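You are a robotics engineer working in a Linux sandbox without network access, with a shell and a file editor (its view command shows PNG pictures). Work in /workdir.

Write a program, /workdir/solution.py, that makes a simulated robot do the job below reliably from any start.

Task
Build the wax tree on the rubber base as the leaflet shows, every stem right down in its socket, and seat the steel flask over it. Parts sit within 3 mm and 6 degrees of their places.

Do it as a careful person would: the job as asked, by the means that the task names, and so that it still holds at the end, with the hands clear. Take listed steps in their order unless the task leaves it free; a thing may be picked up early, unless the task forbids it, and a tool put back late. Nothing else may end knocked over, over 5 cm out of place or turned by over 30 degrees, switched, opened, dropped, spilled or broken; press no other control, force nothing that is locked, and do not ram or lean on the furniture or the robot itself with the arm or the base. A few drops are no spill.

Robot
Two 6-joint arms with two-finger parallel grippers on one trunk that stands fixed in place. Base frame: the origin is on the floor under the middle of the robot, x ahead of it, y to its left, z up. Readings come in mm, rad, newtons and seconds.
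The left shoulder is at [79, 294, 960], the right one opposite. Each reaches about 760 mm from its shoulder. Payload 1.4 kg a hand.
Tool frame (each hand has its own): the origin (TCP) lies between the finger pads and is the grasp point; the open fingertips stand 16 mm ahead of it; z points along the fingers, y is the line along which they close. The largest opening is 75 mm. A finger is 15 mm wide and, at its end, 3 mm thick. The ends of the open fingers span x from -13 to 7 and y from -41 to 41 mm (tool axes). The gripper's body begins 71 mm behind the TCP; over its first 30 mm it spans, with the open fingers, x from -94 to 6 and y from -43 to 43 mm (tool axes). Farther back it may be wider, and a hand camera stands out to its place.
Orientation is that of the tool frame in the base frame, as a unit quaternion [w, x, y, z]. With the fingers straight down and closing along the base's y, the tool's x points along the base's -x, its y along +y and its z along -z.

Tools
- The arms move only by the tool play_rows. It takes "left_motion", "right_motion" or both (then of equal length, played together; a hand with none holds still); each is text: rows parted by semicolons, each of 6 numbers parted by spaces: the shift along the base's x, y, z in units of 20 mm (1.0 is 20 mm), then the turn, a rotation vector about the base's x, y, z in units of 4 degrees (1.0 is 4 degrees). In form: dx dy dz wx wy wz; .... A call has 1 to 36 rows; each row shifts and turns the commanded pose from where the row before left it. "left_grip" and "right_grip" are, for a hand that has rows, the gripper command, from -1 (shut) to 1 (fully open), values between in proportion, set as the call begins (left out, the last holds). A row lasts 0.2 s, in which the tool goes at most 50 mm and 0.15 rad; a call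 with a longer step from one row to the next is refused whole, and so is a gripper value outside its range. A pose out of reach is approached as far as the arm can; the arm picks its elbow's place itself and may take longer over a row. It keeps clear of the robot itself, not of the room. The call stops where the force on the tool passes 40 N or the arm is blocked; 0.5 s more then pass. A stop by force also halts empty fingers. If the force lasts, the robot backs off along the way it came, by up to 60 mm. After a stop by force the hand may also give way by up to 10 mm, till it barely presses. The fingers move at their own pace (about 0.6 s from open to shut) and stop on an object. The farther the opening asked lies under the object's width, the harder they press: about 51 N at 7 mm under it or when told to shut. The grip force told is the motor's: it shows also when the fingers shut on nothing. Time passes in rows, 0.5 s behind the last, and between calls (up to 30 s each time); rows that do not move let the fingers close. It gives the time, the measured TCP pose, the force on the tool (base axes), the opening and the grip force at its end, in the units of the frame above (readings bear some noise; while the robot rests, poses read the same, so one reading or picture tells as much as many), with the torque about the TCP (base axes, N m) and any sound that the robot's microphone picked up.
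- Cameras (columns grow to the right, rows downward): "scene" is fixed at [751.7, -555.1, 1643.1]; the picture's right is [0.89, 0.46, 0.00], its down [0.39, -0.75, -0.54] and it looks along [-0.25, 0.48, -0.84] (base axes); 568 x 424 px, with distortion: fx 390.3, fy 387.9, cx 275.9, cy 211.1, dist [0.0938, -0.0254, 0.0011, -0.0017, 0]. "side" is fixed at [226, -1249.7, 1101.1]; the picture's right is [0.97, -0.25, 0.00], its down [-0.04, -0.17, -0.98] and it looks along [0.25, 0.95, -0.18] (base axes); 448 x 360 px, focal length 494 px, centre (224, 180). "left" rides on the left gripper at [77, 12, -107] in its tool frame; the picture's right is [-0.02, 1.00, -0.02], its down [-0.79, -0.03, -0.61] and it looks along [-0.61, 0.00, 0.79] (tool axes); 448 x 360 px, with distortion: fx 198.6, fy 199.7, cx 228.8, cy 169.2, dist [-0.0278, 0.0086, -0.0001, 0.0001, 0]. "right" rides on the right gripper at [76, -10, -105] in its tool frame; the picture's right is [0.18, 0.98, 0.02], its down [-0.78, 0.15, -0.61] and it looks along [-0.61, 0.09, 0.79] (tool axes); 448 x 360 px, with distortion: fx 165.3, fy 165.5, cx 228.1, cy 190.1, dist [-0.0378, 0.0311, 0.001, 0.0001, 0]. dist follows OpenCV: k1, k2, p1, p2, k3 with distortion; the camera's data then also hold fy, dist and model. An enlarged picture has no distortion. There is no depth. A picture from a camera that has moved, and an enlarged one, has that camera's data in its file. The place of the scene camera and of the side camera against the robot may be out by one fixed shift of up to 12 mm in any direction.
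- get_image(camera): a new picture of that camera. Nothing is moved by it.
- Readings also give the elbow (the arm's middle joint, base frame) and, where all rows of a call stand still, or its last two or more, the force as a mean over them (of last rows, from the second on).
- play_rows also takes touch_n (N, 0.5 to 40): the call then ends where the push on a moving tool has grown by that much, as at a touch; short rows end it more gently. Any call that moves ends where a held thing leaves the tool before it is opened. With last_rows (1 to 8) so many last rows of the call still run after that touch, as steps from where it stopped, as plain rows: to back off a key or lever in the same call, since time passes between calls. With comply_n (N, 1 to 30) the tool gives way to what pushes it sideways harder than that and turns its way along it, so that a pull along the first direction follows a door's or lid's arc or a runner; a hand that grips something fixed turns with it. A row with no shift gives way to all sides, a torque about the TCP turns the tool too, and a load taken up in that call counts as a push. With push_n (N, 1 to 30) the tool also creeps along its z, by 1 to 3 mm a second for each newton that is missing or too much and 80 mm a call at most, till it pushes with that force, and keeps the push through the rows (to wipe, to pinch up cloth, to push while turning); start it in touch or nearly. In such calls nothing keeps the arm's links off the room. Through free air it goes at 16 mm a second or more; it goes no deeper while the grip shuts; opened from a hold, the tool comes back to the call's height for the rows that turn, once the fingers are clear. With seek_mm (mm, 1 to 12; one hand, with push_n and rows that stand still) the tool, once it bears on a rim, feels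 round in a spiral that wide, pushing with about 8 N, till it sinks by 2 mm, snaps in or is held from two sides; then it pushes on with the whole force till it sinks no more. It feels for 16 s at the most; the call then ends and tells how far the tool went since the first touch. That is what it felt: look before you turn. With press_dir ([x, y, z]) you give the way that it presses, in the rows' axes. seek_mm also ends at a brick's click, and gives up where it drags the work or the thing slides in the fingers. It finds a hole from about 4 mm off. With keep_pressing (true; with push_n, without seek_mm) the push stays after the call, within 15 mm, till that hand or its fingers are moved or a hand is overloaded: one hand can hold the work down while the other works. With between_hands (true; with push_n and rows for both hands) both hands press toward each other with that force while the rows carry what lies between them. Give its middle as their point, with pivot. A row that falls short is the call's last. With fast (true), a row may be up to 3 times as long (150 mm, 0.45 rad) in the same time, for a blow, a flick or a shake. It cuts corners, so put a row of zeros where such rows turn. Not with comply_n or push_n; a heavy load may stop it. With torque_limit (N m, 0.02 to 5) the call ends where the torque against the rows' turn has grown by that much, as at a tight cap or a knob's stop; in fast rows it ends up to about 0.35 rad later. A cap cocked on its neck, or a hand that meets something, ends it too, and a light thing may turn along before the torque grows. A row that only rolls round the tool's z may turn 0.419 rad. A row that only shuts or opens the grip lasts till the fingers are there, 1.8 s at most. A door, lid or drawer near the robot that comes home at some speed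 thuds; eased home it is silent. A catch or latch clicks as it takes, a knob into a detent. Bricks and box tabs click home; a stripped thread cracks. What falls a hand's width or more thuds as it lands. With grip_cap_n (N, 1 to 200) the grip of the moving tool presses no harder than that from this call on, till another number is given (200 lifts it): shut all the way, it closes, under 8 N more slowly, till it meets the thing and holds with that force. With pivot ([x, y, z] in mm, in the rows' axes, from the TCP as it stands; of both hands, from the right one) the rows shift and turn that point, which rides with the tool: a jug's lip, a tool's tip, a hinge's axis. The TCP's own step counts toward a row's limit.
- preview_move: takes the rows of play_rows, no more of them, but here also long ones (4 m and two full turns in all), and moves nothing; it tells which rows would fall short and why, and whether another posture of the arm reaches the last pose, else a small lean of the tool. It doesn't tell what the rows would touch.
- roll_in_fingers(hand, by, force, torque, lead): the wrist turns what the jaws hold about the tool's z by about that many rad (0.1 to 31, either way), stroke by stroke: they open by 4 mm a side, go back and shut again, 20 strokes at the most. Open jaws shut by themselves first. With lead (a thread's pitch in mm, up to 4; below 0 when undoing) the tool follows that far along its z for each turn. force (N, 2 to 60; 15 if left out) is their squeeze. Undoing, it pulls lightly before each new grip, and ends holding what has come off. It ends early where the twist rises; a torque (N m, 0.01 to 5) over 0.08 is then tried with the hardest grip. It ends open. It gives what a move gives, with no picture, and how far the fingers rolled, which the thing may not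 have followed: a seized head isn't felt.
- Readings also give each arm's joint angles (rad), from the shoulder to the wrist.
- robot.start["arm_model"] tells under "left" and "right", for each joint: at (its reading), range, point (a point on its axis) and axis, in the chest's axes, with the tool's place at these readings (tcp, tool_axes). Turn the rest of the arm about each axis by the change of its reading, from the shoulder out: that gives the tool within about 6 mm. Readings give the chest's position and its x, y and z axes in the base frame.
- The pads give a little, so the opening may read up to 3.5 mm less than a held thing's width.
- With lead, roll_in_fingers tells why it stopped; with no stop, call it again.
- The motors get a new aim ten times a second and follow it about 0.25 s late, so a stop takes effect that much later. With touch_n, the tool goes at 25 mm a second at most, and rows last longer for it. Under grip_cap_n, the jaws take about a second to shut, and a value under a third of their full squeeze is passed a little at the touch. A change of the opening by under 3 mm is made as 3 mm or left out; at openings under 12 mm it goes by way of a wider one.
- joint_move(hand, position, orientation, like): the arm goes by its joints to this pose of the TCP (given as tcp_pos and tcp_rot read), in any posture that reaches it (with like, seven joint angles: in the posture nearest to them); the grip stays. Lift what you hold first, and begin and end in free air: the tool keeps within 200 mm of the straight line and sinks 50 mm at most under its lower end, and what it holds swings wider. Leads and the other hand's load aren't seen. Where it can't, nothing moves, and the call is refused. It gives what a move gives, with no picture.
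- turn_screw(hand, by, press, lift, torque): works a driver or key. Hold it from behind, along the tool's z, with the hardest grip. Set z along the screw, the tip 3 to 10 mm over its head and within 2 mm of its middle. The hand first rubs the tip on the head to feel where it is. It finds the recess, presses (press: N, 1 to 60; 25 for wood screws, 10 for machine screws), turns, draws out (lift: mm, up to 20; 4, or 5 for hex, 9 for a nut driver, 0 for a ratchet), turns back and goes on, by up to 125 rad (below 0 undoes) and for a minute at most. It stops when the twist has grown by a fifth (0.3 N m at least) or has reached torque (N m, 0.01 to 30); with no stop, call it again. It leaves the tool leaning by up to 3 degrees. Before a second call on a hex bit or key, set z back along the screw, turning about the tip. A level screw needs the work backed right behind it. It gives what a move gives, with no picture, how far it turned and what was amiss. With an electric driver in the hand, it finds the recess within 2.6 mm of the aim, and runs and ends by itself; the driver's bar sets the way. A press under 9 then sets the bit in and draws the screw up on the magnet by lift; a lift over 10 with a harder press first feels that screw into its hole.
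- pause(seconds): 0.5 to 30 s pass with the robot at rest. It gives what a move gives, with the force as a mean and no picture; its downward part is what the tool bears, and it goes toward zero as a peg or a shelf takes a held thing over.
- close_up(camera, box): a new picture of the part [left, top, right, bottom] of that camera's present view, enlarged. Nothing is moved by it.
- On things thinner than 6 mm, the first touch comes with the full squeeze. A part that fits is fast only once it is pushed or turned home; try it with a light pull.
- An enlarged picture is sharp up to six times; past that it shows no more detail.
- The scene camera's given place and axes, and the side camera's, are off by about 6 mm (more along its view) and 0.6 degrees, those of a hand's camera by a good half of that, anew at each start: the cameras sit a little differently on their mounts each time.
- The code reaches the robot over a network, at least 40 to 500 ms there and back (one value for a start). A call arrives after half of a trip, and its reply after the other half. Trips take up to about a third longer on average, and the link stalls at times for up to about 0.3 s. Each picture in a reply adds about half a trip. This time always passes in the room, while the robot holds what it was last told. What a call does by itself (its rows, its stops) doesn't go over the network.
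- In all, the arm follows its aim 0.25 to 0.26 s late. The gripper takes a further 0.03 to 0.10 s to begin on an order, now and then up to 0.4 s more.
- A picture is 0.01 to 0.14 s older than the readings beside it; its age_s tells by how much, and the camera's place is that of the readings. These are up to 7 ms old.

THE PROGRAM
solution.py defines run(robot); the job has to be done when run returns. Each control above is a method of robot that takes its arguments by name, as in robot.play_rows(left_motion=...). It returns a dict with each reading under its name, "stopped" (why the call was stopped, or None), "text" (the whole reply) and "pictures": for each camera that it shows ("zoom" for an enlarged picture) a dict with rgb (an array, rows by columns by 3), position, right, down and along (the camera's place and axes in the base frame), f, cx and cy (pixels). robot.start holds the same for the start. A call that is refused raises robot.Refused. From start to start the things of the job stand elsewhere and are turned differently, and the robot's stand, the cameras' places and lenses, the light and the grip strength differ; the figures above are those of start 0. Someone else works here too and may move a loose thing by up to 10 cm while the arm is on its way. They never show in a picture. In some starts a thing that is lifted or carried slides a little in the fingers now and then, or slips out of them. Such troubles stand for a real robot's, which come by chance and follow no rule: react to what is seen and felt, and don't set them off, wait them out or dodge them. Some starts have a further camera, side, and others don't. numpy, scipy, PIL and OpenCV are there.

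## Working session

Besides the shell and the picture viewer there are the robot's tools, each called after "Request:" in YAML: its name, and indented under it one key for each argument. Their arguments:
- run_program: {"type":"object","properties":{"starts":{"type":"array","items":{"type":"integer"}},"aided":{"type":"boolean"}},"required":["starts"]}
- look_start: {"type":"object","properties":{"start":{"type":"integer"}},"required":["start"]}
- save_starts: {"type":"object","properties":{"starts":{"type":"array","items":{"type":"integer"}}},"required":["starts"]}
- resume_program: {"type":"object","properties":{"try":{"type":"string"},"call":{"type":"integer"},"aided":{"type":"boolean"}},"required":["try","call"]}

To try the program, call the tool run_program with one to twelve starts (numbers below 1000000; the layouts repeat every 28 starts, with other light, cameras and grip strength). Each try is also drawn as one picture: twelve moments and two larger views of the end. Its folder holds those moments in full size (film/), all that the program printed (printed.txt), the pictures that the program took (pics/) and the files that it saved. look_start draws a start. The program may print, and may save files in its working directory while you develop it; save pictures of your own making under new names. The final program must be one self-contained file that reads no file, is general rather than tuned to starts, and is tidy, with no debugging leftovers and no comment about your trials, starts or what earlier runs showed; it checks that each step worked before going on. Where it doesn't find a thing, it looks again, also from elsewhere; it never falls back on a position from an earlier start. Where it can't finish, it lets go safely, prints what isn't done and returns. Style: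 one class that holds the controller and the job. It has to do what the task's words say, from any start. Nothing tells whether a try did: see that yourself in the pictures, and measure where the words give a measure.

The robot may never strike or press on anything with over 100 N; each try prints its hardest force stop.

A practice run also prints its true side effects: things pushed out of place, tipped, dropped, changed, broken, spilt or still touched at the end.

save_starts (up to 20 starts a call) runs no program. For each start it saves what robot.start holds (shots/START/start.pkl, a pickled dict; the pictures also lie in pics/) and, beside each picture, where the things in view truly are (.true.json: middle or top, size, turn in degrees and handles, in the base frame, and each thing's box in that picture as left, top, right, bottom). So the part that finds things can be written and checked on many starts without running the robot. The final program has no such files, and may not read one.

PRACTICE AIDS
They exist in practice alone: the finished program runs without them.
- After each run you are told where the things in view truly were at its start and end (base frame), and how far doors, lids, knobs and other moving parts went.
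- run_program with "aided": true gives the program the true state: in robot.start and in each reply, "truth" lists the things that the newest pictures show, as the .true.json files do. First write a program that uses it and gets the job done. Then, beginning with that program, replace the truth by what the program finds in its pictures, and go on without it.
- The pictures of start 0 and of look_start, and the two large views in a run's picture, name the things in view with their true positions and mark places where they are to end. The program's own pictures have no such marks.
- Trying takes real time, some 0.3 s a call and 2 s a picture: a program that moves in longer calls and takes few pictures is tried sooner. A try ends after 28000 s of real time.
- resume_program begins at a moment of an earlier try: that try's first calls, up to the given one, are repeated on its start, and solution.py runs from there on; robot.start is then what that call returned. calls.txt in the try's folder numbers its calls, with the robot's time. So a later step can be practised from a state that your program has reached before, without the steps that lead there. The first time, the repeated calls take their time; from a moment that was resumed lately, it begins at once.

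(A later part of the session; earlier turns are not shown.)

```bash
cd /workdir; cat src/i_plan.py src/g_move.py
```

```text
    # ------------------------------------------------------------ choosing grips and places

    def vary(self, costs):
        """Costs, upset the more the more steps have just failed, so that the next try differs."""
        return costs + min(self.failures, 4) * (2 * self.random.random() + self.random.random(np.shape(costs)))

    def grip_costs(self, arm, tools, widths, cost, lift, opening, obstacles, held=False, wary=False):
        """Adds what it costs to have the tool at each pose, to come or go with open fingers and to lift.

        A grip that is held already may do with smaller margins. A wary hand keeps out of
        room that has not been seen to be free, unless looking again and again has not helped.
        """
        stages = joints(arm, np.array([tools, tools @ shift(-STANDOFF * Z), shift(lift) @ tools]))
        spare, deepest = leeway(arm, stages).min(0), 5 + 15 * max(self.failures - 1, 0) if wary else np.inf
        cost = cost + np.where(spare > 0.02 - 0.06 * held, 0.25 / np.maximum(spare, 0.02), np.inf)
        for snag in self.snags[-6:] * wary:
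            cost = cost + 8 * np.exp(-np.sum(((tools @ shift(-STANDOFF * Z) @ arm.mount)[..., :3, 3] - snag) ** 2, axis=-1) / 50 ** 2)
        for q, weight in zip(stages, (10, 5, 3)):
            live = np.isfinite(cost)
            if live.any():
                spans = [np.broadcast_to(span, live.shape)[live] for span in (widths, widths + opening)]
                room, dip = self.clearance(bulk(arm, q[live], *spans), obstacles)
                cost[live] += np.where((room > 1 - 1.5 * held) & (dip < deepest), weight / np.clip(room, 1, 25), np.inf) + np.sqrt(dip)
        return cost

    def has_room(self, arm, thing, grip):
        q = joints(arm, self.world(thing) @ grip.T)
        return leeway(arm, q) > -0.05 and self.clearance(bulk(arm, q, grip.width, grip.width + grip.opening), self.obstacles(thing))[0][0] > -0.5

    def lift_for(self, thing):
        return (45 if thing.kind is FLASK else 30) * Z if thing.parent is self.bench else (thing.seat.clear + 20) * self.world(thing)[:3, 2]

    def taking_costs(self, arm, thing, T, lift=30 * Z):
        kind, grips = thing.kind, thing.kind.grips
        costs = np.where(grips.rough & (self.is_in_rack(thing) or thing.parent in self.things), np.inf, own_costs(kind))
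        return self.grip_costs(arm, T @ kind.twins[:, None] @ grips.T, grips.width, costs, lift, grips.opening, self.obstacles(thing), wary=True)

    def fitting_costs(self, arm, seat, tree=(), gone=(), held=False):
        """What each twin of each grip, or of the grip that is held, costs at a seat. The hand's camera has to see a ring's stem."""
        kind, T = seat.kind, self.world(seat.parent) @ seat.T
        grips = Record(T=inverse(arm.load.T)[None], width=arm.width, rough=arm.grip.rough) if held else kind.grips
        tools, ousted = T @ kind.twins[:, None] @ grips.T, [thing for thing in self.things if thing.seat is seat or thing.kind is kind is BASE]
        obstacles = self.obstacles(*ousted, *gone) + [apply(item.T, studs(item.shape, 5)) for item in tree]
        if seat.parent is self.bench:
            return self.grip_costs(arm, tools, grips.width, 0, 25 * Z, OPEN_TO_LEAVE, obstacles, held)
        cost = self.grip_costs(arm, tools, grips.width, np.where(grips.rough, np.inf, 0), (seat.clear + 22) * T[:3, 2], OPEN_TO_LEAVE, obstacles, held)
        live = np.isfinite(cost)
        if kind in TIERS and live.any():
            marks = apply(T, kind.tip + seat.depth * Z + np.array([(0, y, z) for y in (-4, 4) for z in (2, 9)]))
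            tree = tree or [item for item in self.scenery() if item.owner and item.owner.seat and item.owner not in ousted]
            cost[live] += 10 * (1 - visible_share(marks, (tools[live] @ arm.mount)[:, :3, 3], tree))
        return cost

    def ways_to_fit(self, thing, T, lift, fitting):
        """For each seat, given its fitting costs: the cheapest way to get a part there from T, as (cost, arm, grip)."""
        kind, ways = thing.kind, [[] for _ in fitting]
        for arm in self.arms:
            taking = self.vary(self.taking_costs(arm, thing, T, lift))
            for costs, found in zip(fitting, ways):
                onward = np.minimum(onward_costs(arm, kind, taking.min(0), costs), RELAY_COST)
                found.append(((taking + onward).min(), arm, cheapest(kind, kind.grips, taking + onward)))
        return [min(found, key=lambda way: way[0]) for found in ways]

    def seat_costs(self, seat):
        return {arm: self.fitting_costs(arm, seat).min(0) for arm in self.arms}

    def meeting(self, giver, costs):
        """The cheapest way to pass on what a hand holds, given what each grip costs the other: (cost, the giver's posture, that grip)."""
        taker, kind = giver.other, giver.load.kind
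        offers = np.tile(np.eye(4), (50000, 1, 1))
        offers[:, :3, :3] = Rotation.random(len(offers), self.random).as_matrix()
        offers[:, :3, 3] = self.random.uniform([280, -150, 80], [540, 150, 320], (len(offers), 3)) + self.bench.T[:3, 3]
        giving = joints(giver, np.array([offers, offers @ shift(-STANDOFF * Z)]))
        live = leeway(giver, giving).min(0) > 0.25
        offers, giving, obstacles, best = offers[live], giving[:, live], self.obstacles(), (np.inf, None, None)
        ease = 0.08 * np.abs(giving[0] - giver.goal).sum(1) + 2 * np.exp(-self.room_for()[cells(offers[:, :3, 3])] / 30)  # best over the bare bench
        for _ in range(40):
            cost, grip = PASSING_COST + costs.min(), cheapest(kind, kind.grips, costs)
            if cost + 2 >= best[0]:
                break
            costs.flat[costs.argmin()] = np.inf
            taking = joints(taker, np.array([offers @ giver.load.T @ grip.T @ shift(-back * Z) for back in (0, STANDOFF)]))
            spare = np.minimum(leeway(taker, taking), leeway(giver, giving)).min(0)
            effort = cost + ease + 0.3 / np.maximum(spare, 0.01)
            for n in np.argsort(effort)[:min(25, np.sum((spare > 0.1) & (effort + 0.5 < best[0])))]:
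                bodies = bulk(giver, giving[:, n], 0, giver.width), bulk(taker, taking[:, n], 0, 30)
                rooms, dips = np.hstack([self.clearance(body, obstacles) for body in bodies])
                least = min(rooms.min() - 15, arms_distance(*bodies).min())
                total = effort[n] + 15 / np.clip(least, 1e-3, 30) + dips.max() / 5
                if least > 3 and total < best[0]:
                    best = total, giving[0, n], grip
                    self.note = round(cost, 1), round(least), offers[n, :3, 3].round()  # DEV
        return best

    def way_to_pass(self, giver, fitting):
        """The cheapest meeting from which a ring gets to its seat: in the other hand or, if need be, by being passed back."""
        kind = giver.load.kind
        costs = self.vary(passing_costs(giver, kind, giver.load.T, giver.width, min(giver.grip.opening, OPEN_TO_LEAVE)))
        way = self.meeting(giver, costs + fitting[giver.other])
        if way[0] > RELAY_COST - 8:
            way = self.meeting(giver, costs + onward_costs(giver.other, kind, costs.min(0), fitting))
        return way

    def room_for(self, *things):
        """For each cell of the bench, how far it is from all but some parts and the bare top."""
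        free = (self.bare > 1).astype(np.uint8)
        for points in self.obstacles(*things):
            free[cells(points)] = 0
        return CELL * cv2.distanceTransform(free, cv2.DIST_L2, 5)

    def way_to_swivel(self, thing):
        """The cheapest way to swivel a ring that stands in the rack: (cost, arm, prod, push)."""
        T, ways = self.world(thing), []
        for arm in self.arms:
            costs = self.vary(self.grip_costs(arm, T @ thing.kind.twins[:, None] @ PRODS.T, 0, 0, 0 * Z, 0, self.obstacles(thing), wary=True))
            prod = cheapest(thing.kind, PRODS, costs)
            ways.append((costs.min(), arm, prod, -13 * np.sign(prod.T[1, 3]) * T[:3, 1]))
        return min(ways, key=lambda way: way[0])

    def way_to_draw(self, thing):
        """The cheapest way to draw a lying ring nearer and into the open: (cost, arm, hook, pull)."""
        kind, T, room, obstacles, best = thing.kind, self.world(thing), self.room_for(thing), self.obstacles(thing), (np.inf,)
        tools = T @ kind.twins[:, None] @ hooks(kind).T
        for arm, angle in itertools.product(self.arms, range(0, 360, 15)):
            pulls, costs = apply(turn(angle * DEG * Z), np.outer(range(0, 76, 15), X)), 0
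            rooms = np.minimum(room[cells(T[:3, 3] + pulls)], 60)
            bother = 0.4 * np.maximum(np.linalg.norm((T[:3, 3] + pulls - arm.foot)[:, :2], axis=1) - EASY_REACH, 0) - 0.3 * rooms
            for k in range(1, len(pulls)):
                if rooms[k] < min(rooms[0] - 3, 20) or bother[k:].min() >= bother[0]:
                    break
                costs = np.maximum(costs, self.grip_costs(arm, tools, 0, hooks(kind).cost, pulls[k], 0, obstacles, wary=True))
                if k > 1 and bother[k] < bother[0]:
                    total = self.vary(2 * costs + bother[k])
                    best = min(best, (total.min(), arm, cheapest(kind, hooks(kind), total), pulls[k]), key=lambda way: way[0])
        return best

    def free_spots(self, thing, count, movable=()):
        """Places on the bare bench with room for a part, well apart, the handiest for both arms first."""
        room = self.room_for(thing, *movable) - min(thing.kind.shape.radius, 57)
        cost = np.where(room > 8, np.linalg.norm(BENCH_GRID - HANDY_PLACE, axis=-1) - 2 * np.minimum(room, 45), np.inf)
        spots = []
        while len(spots) < count and cost.min() < np.inf:
            spots.append(BENCH_GRID.reshape(-1, 3)[cost.argmin()])
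            cost[np.linalg.norm(BENCH_GRID - spots[-1], axis=-1) < 40] = np.inf
        return spots

    def bench_seat(self, kind, spot, yaw):
        return make_seat(kind, self.bench, shift(spot) @ turn(yaw * Z) @ kind.rests[0].T, 0)

    def relay(self, arm, seat):
        """Sets a part down where it can be taken anew with a grip that suits its seat."""
        thing, fitting, best = arm.load, [self.seat_costs(seat)], (np.inf,)
        for spot, yaw in itertools.product(self.free_spots(thing, 5), range(0, 360 if thing.kind in TIERS else 90, 30)):
            place = self.bench_seat(thing.kind, spot, yaw * DEG)
            costs = self.fitting_costs(arm, place, held=True)
            if costs.min() < np.inf:
                cost = costs.min() + self.ways_to_fit(thing, self.bench.T @ place.T, 30 * Z, fitting)[0][0]
                best = min(best, (cost, place, thing.kind.twins[costs.argmin()]), key=lambda way: way[0])
        if best[0] < np.inf:
            self.set_down(arm, *best[1:])
        else:
            self.put_aside(arm)

    def small_parts(self, site=None):
        """The hubs and rings that lie loose on the bench, or only those that lie on a site for the base."""
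        return [thing for thing in self.known() if thing.parent is self.bench and thing.kind in (HUB, *TIERS) and not thing.rest.holder
                and (not site or np.linalg.norm((self.surface(thing) - self.world(site)[:3, 3])[:, :2], axis=1).min() < 64)]

    def site_cost(self, site):
        """How hard it would be to clear a site, to build the tree there and to watch that with either hand."""
        base, blockers = Record(parent=self.bench, T=site.T), self.small_parts(site)
        sprue = sprue_seat(base)
        hub = hub_seat(sprue, 0)
        tree = [prop(seat.kind.shape, self.world(seat)) for seat in (site, sprue, hub)]
        far = [self.arms_for(thing)[-1] for thing in filter(self.is_in_rack, self.known())]
        costs = [min(40, *[(self.fitting_costs(arm, seat, tree[:parts], [self.base, *blockers]) + own_costs(seat.kind)).min()
                           + far.count(arm) * (seat.parent is hub) for arm in self.arms])
                 for seat, parts in [(flask_seat(base), 1), (hub, 2)] + [(seat, 3) for seat in ring_seats(hub, TIERS[0])]]
        distance = max(np.linalg.norm((site.T[:3, 3] - arm.foot)[:2]) for arm in self.arms)
        return sum(costs) + sum(4 if thing.kind is HUB else 10 for thing in blockers) + max(distance - 500, 0) / 12
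    # ------------------------------------------------------------ keeping clear

    def body(self, arm):
        return bulk(arm, arm.q, 0, arm.width)

    def is_laden(self, arm):
        """Whether an arm carries something that makes it sag and has to stay upright."""
        return bool(arm.load) and arm.load.kind in (BASE, FLASK)

    def obstacles(self, *but):
        """Points on all that stands on the bench, part by part."""
        return [self.surface(thing) for thing in self.known(*but, *[arm.load for arm in self.arms])]

    def headroom(self, points):
        """Height of points over the bench and the holders."""
        tops = self.clutter[cells(points)]
        return points[..., 2] - self.bench.T[2, 3] - np.where(tops < LEVELS[2], tops, RACK_HEIGHT)

    def dip(self, points, radii=0):
        """How deep each set of points reaches into room where something might stand. Few things are tall, so it counts less high up."""
        height = points[..., 2] - self.bench.T[2, 3]
        return ((self.clutter[cells(points)] + radii - height) * np.minimum(np.exp(1 - height / 90), 1)).max(-1, initial=0)

    def clearance(self, body, obstacles, rival=None):
        """For each posture of an arm: its distance from what is known, and how deep it dips into what is not."""
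        hand = hand_studs(body)
        room = np.minimum((self.headroom(hand) + GRAZE).min(1), (self.headroom(body.balls) - body.radii).min(1) - 3)
        room = np.minimum(room, trunk_distance(body))
        if rival:
            room = np.minimum(room, arms_distance(body, rival))
            obstacles = obstacles + list(hand_studs(rival))
        for points in obstacles:
            middle = points.mean(0)
            near = hand_distance(body, [middle])[:, 0] < np.linalg.norm(points - middle, axis=1).max() + np.where(room > 0, 30, -np.inf)
            room[near] = np.minimum(room[near], hand_distance(body, points, near).min(1))
        if obstacles:
            room = np.minimum(room, arm_distance(body, np.vstack(obstacles)) - 5)
        return room, np.maximum(self.dip(hand[:, GRAZE == 0]), self.dip(body.balls, body.radii))

    def route(self, arm, q, rival=None):
        """A clear path to a posture, or None. If no plain way is clear, ways that swerve at random are tried."""
        obstacles, best = self.obstacles(), (np.inf, None)
        nearest = KDTree(np.vstack(obstacles + (list(hand_studs(rival)) if rival else []) + [np.zeros(3)]))
        for swerve, height, drawn_in in itertools.product(np.linspace(0, 0.3, 1 if self.is_laden(arm) else 10), (0, 70, 120, 180, 250, 330), (0, 90, 250)):
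            if drawn_in and best[0] < 25 or swerve and best[0] < np.inf:
                continue
            vias = [raised(arm, end + self.random.normal(0, swerve, 6), self.bench.T[2, 3] + height, drawn_in) for end in (arm.goal, q)]
            path = eased_path(arm, [arm.goal, *vias, q], TRAVEL_PACE)
            body = bulk(arm, path, arm.width, arm.width)
            room, dip = self.clearance(body, obstacles, rival)
            low = apply(body.T @ arm.load.T, arm.load.kind.studs) if arm.load else apply(body.T, [16 * Z])
            if arm.load:
                room = np.minimum(room, np.minimum(nearest.query(low, distance_upper_bound=60)[0] - (18 if self.is_laden(arm) else 4), self.headroom(low)).min(1))
            dip = np.maximum(dip, self.dip(low))
            cost = 0.1 * len(path) + np.sum(np.maximum(1 - room / 28, 0) ** 2) * 8 + dip.sum() / 15
            if room[-1] < -1.5 and not height + drawn_in + swerve: log("  END", room[-1].round(1), self.clearance(body, [])[0][-1].round(1), self.clearance(body, obstacles)[0][-1].round(1), rival and arms_distance(body, rival)[-1].round(1))  # DEV
            if room.min() > min(8, room[0] - 1.5, max(room[-1], -14 * self.is_laden(arm)) - 1.5) and cost < best[0]:
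                best = cost, path
        return best[1]

    # ------------------------------------------------------------ moving

    def play(self, arm, aims, **options):
        """Sends postures as rows. The robot rounds each row, so the sum of what was sent is kept."""
        rows = []
        for T in tool_at(arm, np.array(aims)):
            distance, angle = gap(arm.sent, T)
            for left in range(int(max(distance / 48, angle / 0.145)) + 1, 0, -1):
                step, spin = np.round((T[:3, 3] - arm.sent[:3, 3]) / left, 1), np.round(rotvec(T @ inverse(arm.sent)) / left, 3)
                arm.sent = pose((turn(spin) @ arm.sent)[:3, :3], arm.sent[:3, 3] + step)
                rows.append(" ".join(f"{value:.6f}" for value in np.r_[step / 20, spin / (4 * DEG)]))
        for first in range(0, len(rows), 36):
            reply = self.robot.play_rows(**{f"{arm.name}_motion": ";".join(rows[first:first + 36])}, **options)
            self.take_readings(reply)
            self.reply = reply  # DEV
            reason = reply["stopped"] or next((value for key, value in reply.items() if "out of reach" in key), None)
            if reason:
                self.start_afresh(arm, reply)
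                raise RuntimeError(f"the {arm.name} arm was stopped: {reason}")

    def start_afresh(self, arm, reply):
        """After a stop it is unknown how far the command had got, so it is set to where the arm is."""
        arm.sent = tool_pose(reply, arm.name)
        with contextlib.suppress(self.robot.Refused):
            self.take_readings(self.robot.joint_move(hand=arm.name, position=reply[f"{arm.name}_tcp_pos"], orientation=reply[f"{arm.name}_tcp_rot"],
                                                     like=reply[f"{arm.name}_joint angles"]))
        self.relax(arm)

    def relax(self, arm):
        """Makes the place where an arm has come to rest its goal, so that it presses on nothing."""
        arm.goal, arm.trim, arm.lead = arm.q, arm.read - arm.q, np.zeros(6)

    def follow(self, arm, postures, **options):
        """Moves through postures, one a row, leading each joint by as much as its friction holds it back."""
        if overreach(arm, np.array(postures)) > max(0.07, overreach(arm, arm.goal) + 0.03):
            raise RuntimeError(f"the {arm.name} arm does not reach that far")
        aims = []
        for q in postures:
            arm.lead, arm.goal = np.clip(arm.lead + 4 * (q - arm.goal), -arm.friction, arm.friction), q
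            aims.append(np.clip(q + arm.lead + arm.trim, arm.ends[0] + 0.015, arm.ends[1] - 0.015))
        self.play(arm, aims + aims[-1:], **options)

    def slide(self, arm, T, pace=4.0):
        self.follow(arm, straight_path(arm, tool_at(arm, arm.goal), T, pace))

    def wiggle(self, arm, about, radius, twist):
        """Spirals the tool out and in again round the z of a frame, twisting to and fro about it."""
        T, share = tool_at(arm, arm.goal), np.linspace(0, 1, 30)
        waves = np.sin(np.pi * share) ** 0.5 * np.array([np.cos(8 * np.pi * share), np.sin(8 * np.pi * share), np.sin(6 * np.pi * share)])
        self.follow(arm, [joints(arm, nudge(about, np.r_[radius * x, radius * y, 0, 0, 0, twist * z]) @ inverse(about) @ T) for x, y, z in waves.T])

    def set_opening(self, arm, width):
        self.follow(arm, [arm.goal], **{f"{arm.name}_grip": float(np.clip(width / 37.5 - 1, -1, 1))})

    def measure_friction(self, arm):
        """Comes to one posture from both sides: half the difference is what each joint's friction holds back."""
        centre, stops = arm.goal, []
        for side in (1, -1, 1, -1):
            self.follow(arm, [centre + side * share * np.array([0.05, -0.05, 0.06, -0.06, -0.06, 0.06]) for share in (0.5, 1, 1, *np.linspace(1, 0, 8))])
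            stops.append(side * arm.read)
        arm.friction = np.abs(np.mean(stops, axis=0))

    def take_post(self, arm, focus, across, distance=190, rival=None, groups=(), scenery=()):
        """Moves a hand, clear of the other arm, to where its camera has a good view of a point.

        Each group of points should show among the scenery, best when seen along across: a direction, or the axes of a plane.
        """
        q, eye = np.vstack([arm.goal, arm.lookouts.q]), np.concatenate([[self.world(arm.camera)], arm.lookouts.eye])
        seen = apply(inverse(eye), focus + 30 * np.vstack([np.eye(3), -np.eye(3)]))
        own = [prop(shape, pose()) for shape in (fingers(arm.width), fingers(0), PALM_SHAPE)] + [prop(thing.kind.shape, thing.T) for thing in self.carried_by(arm)]
        own = np.vstack([apply(inverse(arm.mount) @ item.T, item.shape.points)[item.shape.faces] for item in own])
        sees = in_view(arm.camera.lens, seen, 0.03).all(1)
        sees[sees] = (first_hits(own, seen[sees].reshape(-1, 3)).reshape(-1, 6) == 0).all(1)
        sight = eye[:, :3, 3] - focus
        cost = np.abs(np.linalg.norm(sight, axis=1) - distance) / 130 + 12 * ~sees + 0.5 * np.abs(q - arm.goal) @ [1, 1, 0.6, 0.3, 0.3, 0.2]
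        cost += 4 * (1 - np.linalg.norm(unit(sight) @ np.atleast_2d(across).T, axis=1))
        cost = self.vary(cost)
        cost[0] -= 1
        shortlist = np.r_[np.argsort(cost)[:250], np.argsort(cost)[250::40]]
        room, dip = self.clearance(bulk(arm, q[shortlist], 0, 75), self.obstacles(), rival or self.body(arm.other))
        shortlist, cost = shortlist[room > 25], (cost[shortlist] + dip / 1.5 + 30 / np.maximum(room, 1))[room > 25]
        for points in groups:
            framed = in_view(arm.camera.lens, apply(inverse(eye[shortlist]), points), 0.05).mean(1)
            cost += 5 * (2 - framed - visible_share(points, eye[shortlist, :3, 3], scenery))
        for index in shortlist[np.argsort(cost)[:6]]:
            if index == 0:
                return
            path = self.route(arm, q[index], self.body(arm.other))
            if path is not None:
                arm.trim = -arm.errors[0]
                return self.follow(arm, path)
        raise RuntimeError(f"the {arm.name} arm finds no way to make room")
```

```bash
cd /workdir; cat src/e_belief.py; cat dev/debug.py dev/x6.py
```

```text
# ---------------------------------------------------------------- the robot at work

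class WaxTreeBuilder:
    """Builds the wax tree. One Kalman filter holds where the cameras, the hands and all parts are."""

    def __init__(self, robot):
        self.robot, self.frames, self.doubt = robot, [], np.zeros((0, 0))
        self.random = np.random.default_rng(0)
        self.bench = self.add_frame(Record(), None, shift(BENCH_HEIGHT * Z), spread((0, 0, 30), (0.05, 0.05, 0)))
        self.arms = [self.add_arm(name) for name in ("left", "right")]
        self.arms[0].other, self.arms[1].other = self.arms[::-1]
        self.fixed_cameras = [self.add_camera(name, None, camera_pose(picture), spread(10, 0.6))
                              for name, picture in sorted(robot.start["pictures"].items()) if name in ("scene", "side")]
        self.things = [self.add_frame(Record(kind=kind, found=False, sure=False, checked=False, handled=False, seat=None, seated=False, refits=0),
                                      self.bench, pose(), spread(0, 0)) for kind in PARTS]
        self.base = self.things[0]
        self.mistakes = []  # what looked like a part from one side only
        self.snags = []  # where a hand's camera was when the hand failed to get at a part
        self.bare = np.zeros(BENCH_GRID.shape[:2], int)  # how many pictures showed the bench there
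        self.clutter = self.unseen = np.full(self.bare.shape, LEVELS[-1])  # how tall an unknown thing there might be
        self.doubted, self.surveyed, self.troubled, self.failures = [], False, False, 0
        self.take_readings(robot.start)

    # ------------------------------------------------------------ what is where

    def add_frame(self, frame, parent, T, doubt):
        frame.parent, frame.T, frame.motion = parent, T, np.eye(6)
        frame.slot = slice(len(self.doubt), len(self.doubt) + len(doubt))
        self.doubt = block_diag(self.doubt, doubt)
        self.frames.append(frame)
        return frame

    def add_camera(self, name, parent, T, doubt):
        return self.add_frame(Record(name=name, lens=lens_of(self.robot.start["pictures"][name])), parent, T, doubt)

    def add_arm(self, name):
        """An arm's joints differ from their readings by a slowly changing offset and by their play."""
        arm = describe_arm(name, self.robot.start)
        arm.sent = tool_pose(self.robot.start, name)
        arm.read = arm.goal = arm.home = joints(arm, arm.sent)
        arm.errors, arm.trim, arm.lead, arm.friction = np.zeros((2, 6)), np.zeros(6), np.zeros(6), np.zeros(6)
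        arm.load = arm.way_out = None
        self.add_frame(arm, None, arm.sent, np.diag(np.r_[JOINT_OFFSET, JOINT_PLAY] ** 2))
        arm.camera = self.add_camera(name, arm, arm.mount, spread(3, 0.4))
        arm.lookouts = lookouts(arm, self.random)
        return arm

    def take_readings(self, reply):
        for arm in self.arms:
            read = joints(arm, tool_pose(reply, arm.name))
            moved = np.abs(read - arm.read)
            kept = np.r_[np.ones(6), np.full(6, np.exp(-moved.max() / 0.02))]
            arm.errors *= kept.reshape(2, 6)
            self.fade(arm, kept, np.diag(np.r_[JOINT_DRIFT ** 2 * moved.max(), JOINT_PLAY ** 2 * (1 - kept[6:] ** 2)]))
            arm.read, arm.width, arm.force = read, reply[f"{arm.name}_gripper_width"], np.array(reply[f"{arm.name}_ft_force"])
            self.refresh(arm)

    def refresh(self, arm):
        arm.q, arm.limits = arm.read + arm.errors.sum(0), arm.ends + arm.errors[0]
        arm.limits[0, 2] = max(arm.limits[0, 2], arm.ends[0, 2])
        arm.T, arm.motion = tool_at(arm, arm.q), np.tile(tool_motion(arm, arm.q), 2)

    def world(self, frame):
        return frame.T if frame.parent is None else self.world(frame.parent) @ frame.T

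    def sensitivity(self, frame):
        """How a frame is nudged by each entry of the filter's state."""
        J = np.zeros((6, len(self.doubt)))
        J[:, frame.slot] = frame.motion
        return J if frame.parent is None else J + adjoint(inverse(frame.T)) @ self.sensitivity(frame.parent)

    def relation(self, frame, to):
        T = inverse(self.world(to)) @ self.world(frame)
        return T, self.sensitivity(frame) - adjoint(inverse(T)) @ self.sensitivity(to)

    def loosen(self, frame, doubt):
        self.doubt[frame.slot, frame.slot] += doubt

    def attach(self, thing, parent):
        """From now on a thing moves with another frame."""
        thing.T, J = self.relation(thing, parent)
        thing.parent = parent
        self.doubt[thing.slot] = J @ self.doubt
        self.doubt[:, thing.slot] = self.doubt @ J.T

    def relabel(self, thing, T):
        """Turns the frame of a thing that has nothing attached to it."""
        thing.T = thing.T @ T
        self.doubt[thing.slot] = adjoint(inverse(T)) @ self.doubt[thing.slot]
        self.doubt[:, thing.slot] = self.doubt[:, thing.slot] @ adjoint(inverse(T)).T

    def fade(self, frame, kept, doubt):
        """Keeps only a share of what is known of a frame's small errors, and makes up for that with fresh doubt."""
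        self.doubt[frame.slot] *= kept[:, None]
        self.doubt[:, frame.slot] *= kept
        self.loosen(frame, doubt)

    def unsettle(self, thing, amount=1.0):
        """Allows for a thing, and all that carries it, having been moved by a touch."""
        if thing.parent is self.bench:
            loose = thing.rest.wobble >= 1
            self.loosen(thing, amount ** 2 * spread((0.8, 0.8, 0.1 * loose), (0.6 * loose, 0.6 * loose, 40 / thing.kind.shape.radius), thing.T))
        elif thing.parent in self.arms:
            lever = adjoint(inverse(thing.T) @ shift(8 * Z))
            self.loosen(thing, amount ** 2 * lever @ spread((0.4, 0.15, 0.4), (0.6, 1.5, 0.6)) @ lever.T)
        elif thing.seated and thing.kind.play is not None:
            kept, place = np.exp(-amount ** 2 / 4), min(thing.seat.T @ thing.kind.twins, key=lambda T: gap(T, thing.T)[1])
            thing.T = nudge(place, kept * difference(place, thing.T))
            self.fade(thing, np.full(6, kept), (1 - kept ** 2) * thing.kind.play)
        else:
            lever = adjoint(shift(thing.kind.tip + 4 * Z))
            self.loosen(thing, amount ** 2 * lever @ spread((0.2, 0.2, 0.5), (1.5, 2.5, 1.2) if thing.kind in TIERS else 0.5) @ lever.T)
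        if thing.parent in self.things:
            self.unsettle(thing.parent, amount)

    def assume(self, thing, parent, T, doubt):
        """Forgets where a thing was and starts from a guess."""
        thing.parent, thing.T = parent, T
        self.doubt[thing.slot] = self.doubt[:, thing.slot] = 0
        self.loosen(thing, doubt)

    def learn(self, J, noise, info, pull):
        """Takes a measured pose, in information form, into the filter. J is its sensitivity."""
        cross = self.doubt @ J.T
        gain = cross @ np.linalg.inv(np.eye(6) + info @ (J @ cross + noise))
        change = gain @ pull
        self.doubt -= gain @ info @ cross.T
        self.doubt = (self.doubt + self.doubt.T) / 2
        for frame in self.frames:
            if hasattr(frame, "errors"):
                frame.errors += change[frame.slot].reshape(2, 6)
                self.refresh(frame)
            else:
                frame.T = nudge(frame.T, change[frame.slot])

    def belief(self):
        return self.doubt.copy(), [frame.T for frame in self.frames], [arm.errors.copy() for arm in self.arms], [thing.sure for thing in self.things]

    def return_to(self, belief):
        self.doubt = belief[0].copy()
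        for frames, key, values in zip((self.frames, self.arms, self.things), ("T", "errors", "sure"), belief[1:]):
            for frame, value in zip(frames, values):
                setattr(frame, key, copy.copy(value))
        for arm in self.arms:
            self.refresh(arm)

    def lose(self, thing):
        if thing.found and not thing.sure:
            self.mistakes.append(Record(kind=thing.kind, witness=thing.witness, place=self.middle(thing)))
        thing.found = thing.sure = thing.checked = thing.seated = False
        thing.seat = None
        for arm in self.arms:
            arm.load = None if arm.load is thing else arm.load

    def surface(self, thing):
        return apply(self.world(thing), thing.kind.studs)

    def middle(self, thing):
        return apply(self.world(thing), thing.kind.shape.middle)

    def carried_by(self, frame):
        """The parts that sit on a frame, and those that sit on them."""
        return [part for thing in self.known() if thing.parent is frame for part in [thing] + self.carried_by(thing)]

    def is_in_rack(self, thing):
        return thing.parent is self.bench and thing.rest.holder == RACK_HEIGHT

    def known(self, *but):
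        return [thing for thing in self.things if thing.found and thing not in but]


# ================= DEV harness
import pickle, time, traceback, os
np.set_printoptions(precision=2, suppress=True, linewidth=220)
SAVE = False
MAXFAIL = 10
import io, zlib, base64
def shared():
    S = {}
    for k in set(PARTS):
        S[k.name] = k
        for i, r in enumerate(k.rests+k.falls): S[k.name, i] = r
    return S
def seat_table(things):
    return [sprue_seat(things[0]), flask_seat(things[0])]+[hub_seat(things[2], i) for i in range(3)]+[x for h in things[3:6] for k in TIERS for x in ring_seats(h, k)]
def dump_state(b):
    ids = {id(v): k for k, v in shared().items()}; ids.update({id(a.lookouts): 'none' for a in b.arms}); ids[id(Record)] = 'Record'; f = io.BytesIO()
    class P(pickle.Pickler):
        def persistent_id(_, o): return ids.get(id(o))
    P(f).dump(({k: v for k, v in vars(b).items() if k not in ('robot', 'film', 'meas', 'arr', 'cases', 'last_fit', 'pending')}, seat_table(b.things))); return zlib.compress(f.getvalue())
def load_state(b, data):
    S = shared() | {'none': None, 'Record': Record}; L = [a.lookouts for a in b.arms]
    class U(pickle.Unpickler):
        def persistent_load(_, k): return S[k]
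    V, old = U(io.BytesIO(zlib.decompress(data))).load(); fresh = b.frames; vars(b).update(V); new = dict(zip(old, seat_table(b.things)))
    for f, g in zip(b.frames, fresh):
        for k, v in vars(g).items(): vars(f).setdefault(k, v)
    for t in b.things:
        if not hasattr(t, 'witness'): t.witness, t.sure = np.zeros(3), t.found
    b.surveyed = V.get('surveyed', True)
    for a, l in zip(b.arms, L): a.lookouts = l; vars(a).setdefault('free_trim', a.trim)
    for t in b.things:
        for k in ('seat', 'bound_for'):
            if getattr(t, k, None) in new: setattr(t, k, new[getattr(t, k)])
LOG = open('log.txt', 'w')
def log(*a): print(*a, file=LOG, flush=True)
def draw(view, fits, k=1):
    im = cv2.resize((255*(view.rgb[..., ::-1]/255)**.75).astype(np.uint8), None, fx=k, fy=k, interpolation=cv2.INTER_CUBIC)
    for f in fits:
        if f is None: continue
        for p, g, o in zip(pixels(view, apply(f.T, f.edge.local)), f.good, f.edge.outline):
            cv2.circle(im, tuple(np.round((p+.5)*k-.5).astype(int).tolist()), 0 if g else 1, ((0, 255, 255) if o else (255, 255, 0)) if g else (255, 0, 255), -1)
    return im
class Tap:
    def __init__(s, robot): s.r = robot; s.start = globals().get('START', robot.start); s.Refused = robot.Refused; s.n = 0; s.tape = []; s.wait = 0
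    def __getattr__(s, name):
        def call(**k):
            s.n += 1; t = time.time()
            try: r = getattr(s.r, name)(**k)
            except s.Refused as e:
                s.tape.append((name, k, str(e))); log(f'[{s.n}] refused', name, e); raise
            finally: s.wait += time.time()-t
            s.tape.append((name, k, {a: ({c: {x: y for x, y in p.items() if x != 'rgb'} for c, p in b.items()} if a == 'pictures' else b) for a, b in r.items() if a != 'text'}))
            if r.get('stopped') or 'out of reach' in r['text'] or 'sound' in r['text'] or 'heard' in r['text']: log(f'[{s.n}] !!', [l for l in r['text'].split('\n') if not l.startswith(('left_', 'right_', 'chest', 'clock'))])
            return r
        return call
class Dbg(WaxTreeBuilder):
    def __init__(s, robot):
        s.film = {}; s.meas = []; s.arr = []; s.cases = []; super().__init__(robot)
    def checkpoint(s):
        os.makedirs('ck', exist_ok=True); open(f'ck/{s.robot.n}.pkl', 'wb').write(dump_state(s)); log(f'  ck [{s.robot.n}]')
        if s.failures > MAXFAIL: raise KeyError('gave up')
    def note_fit(s, arm, thing, seat):
        m = s.misfit(thing, seat).all; log(f'  fit [{s.robot.n}]', m[:3].round(1), (m[3:]/DEG).round(1), 'F', np.round(s.reply[arm.name+'_ft_force']), 'lag', difference(tool_at(arm, arm.goal), arm.T)[:3].round(1))
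    def note_arrival(s, arm, start): s.pending = (arm, start)
    def observe(s, arm, *things, **k):
        r = super().observe(arm, *things, **k)
        if getattr(s, 'pending', None):
            a, st = s.pending; s.pending = None; s.arr.append(dict(n=s.robot.n, arm=a.name, start=st, goal=a.goal, trim=a.trim, lead=a.lead, read=a.read, q=a.q, err=a.errors.copy(), J=a.motion[:, :6]))
        return r
    def keep(s, view, tag):
        view.fits = getattr(view, 'fits', [])+[s.last_fit]; view.tags = getattr(view, 'tags', [])+[tag]
        s.film[view.n] = (view.camera.name+' '+' '.join(view.tags), cv2.imencode('.jpg', draw(view, view.fits), [1, 88])[1].tobytes())
    def photograph(s, *a, **k):
        v = super().photograph(*a, **k); v.n = s.robot.n; return v
    def track(s, view, thing):
        s.quiet = True; s.tries = 0
        if SAVE:
            g, J = s.relation(thing, view.camera); m = s.middle(thing); eye = s.world(view.camera)
            s.cases.append((view.n, view.camera.name, thing.kind.name, g, J@s.doubt@J.T, eye, m, [(i.shape.points, i.shape.faces, i.T, i.colour, i.middle, i.radius) for i in s.scenery(view.camera) if i.owner is not thing and occluders([i], eye, m, thing.kind.shape.radius+5)]))
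        ok = super().track(view, thing); s.quiet = False; s.report(view, thing, thing.kind, ok); return ok
    def measure(s, view, frame, kind, *a, **k):
        ok = super().measure(view, frame, kind, *a, **k)
        if getattr(s, 'quiet', 0): s.tries += 1
        else: s.tries = 1; s.report(view, frame, kind, ok)
        return ok
    def report(s, view, frame, kind, ok):
        f = s.last_fit; name = getattr(kind, 'name', 'fingers')[:6]
        if ok: s.meas.append((view.n, view.camera.name, name, f.T, f.info, {a.name: a.read for a in s.arms}, frame.parent is s.bench, s.world(frame), getattr(frame, 'name', '')))
        t = f'{name} '+(f'q{f.quality:.2f} n{f.support} s{f.stem.sum()}/{len(f.stem)} m{f.twist@np.linalg.solve(s.last_doubt, f.twist):.0f}' if f else '-')+('*'*(s.tries-1) if ok else ' NO')
        log(f'      [{view.n}] {view.camera.name} {t}', np.r_[f.twist[:3], f.twist[3:]/DEG].round(1) if f else ''); s.keep(view, t)
    def identify(s, view, kind, places):
        ok = super().identify(view, kind, places); f = s.last_fit
        log(f'    [{view.n}] identify', view.camera.name, kind.name, places[0].round(), f and round(f.quality, 2), ok)
        if not hasattr(view, 'fits'): s.keep(view, f'?{kind.name[:6]} {f and round(f.quality, 2)}')
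        return ok
def run(robot):
    tap = Tap(robot); t0 = time.time(); b = Dbg(tap)
    try: main(b)
    except Exception: log(traceback.format_exc()); print(traceback.format_exc().strip().split('\n')[-1])
    finally:
        if 'truth' in robot.start:
            for c in ('left', 'right', 'scene'): tap.get_image(camera=c)
        print('seated', sum(t.seated for t in b.things[1:]), f'calls {tap.n} time {time.time()-t0:.0f} wait {tap.wait:.0f}')
        pickle.dump(b.film, open('film.pkl', 'wb')); pickle.dump(b.cases, open('cases.pkl', 'wb')); pickle.dump(b.arr, open('arr.pkl', 'wb')); pickle.dump(b.meas, open('meas.pkl', 'wb')); pickle.dump((tap.start, tap.tape), open('tape.pkl', 'wb'))
def main(b):
    try: b.build()
    finally: b.finish()
```

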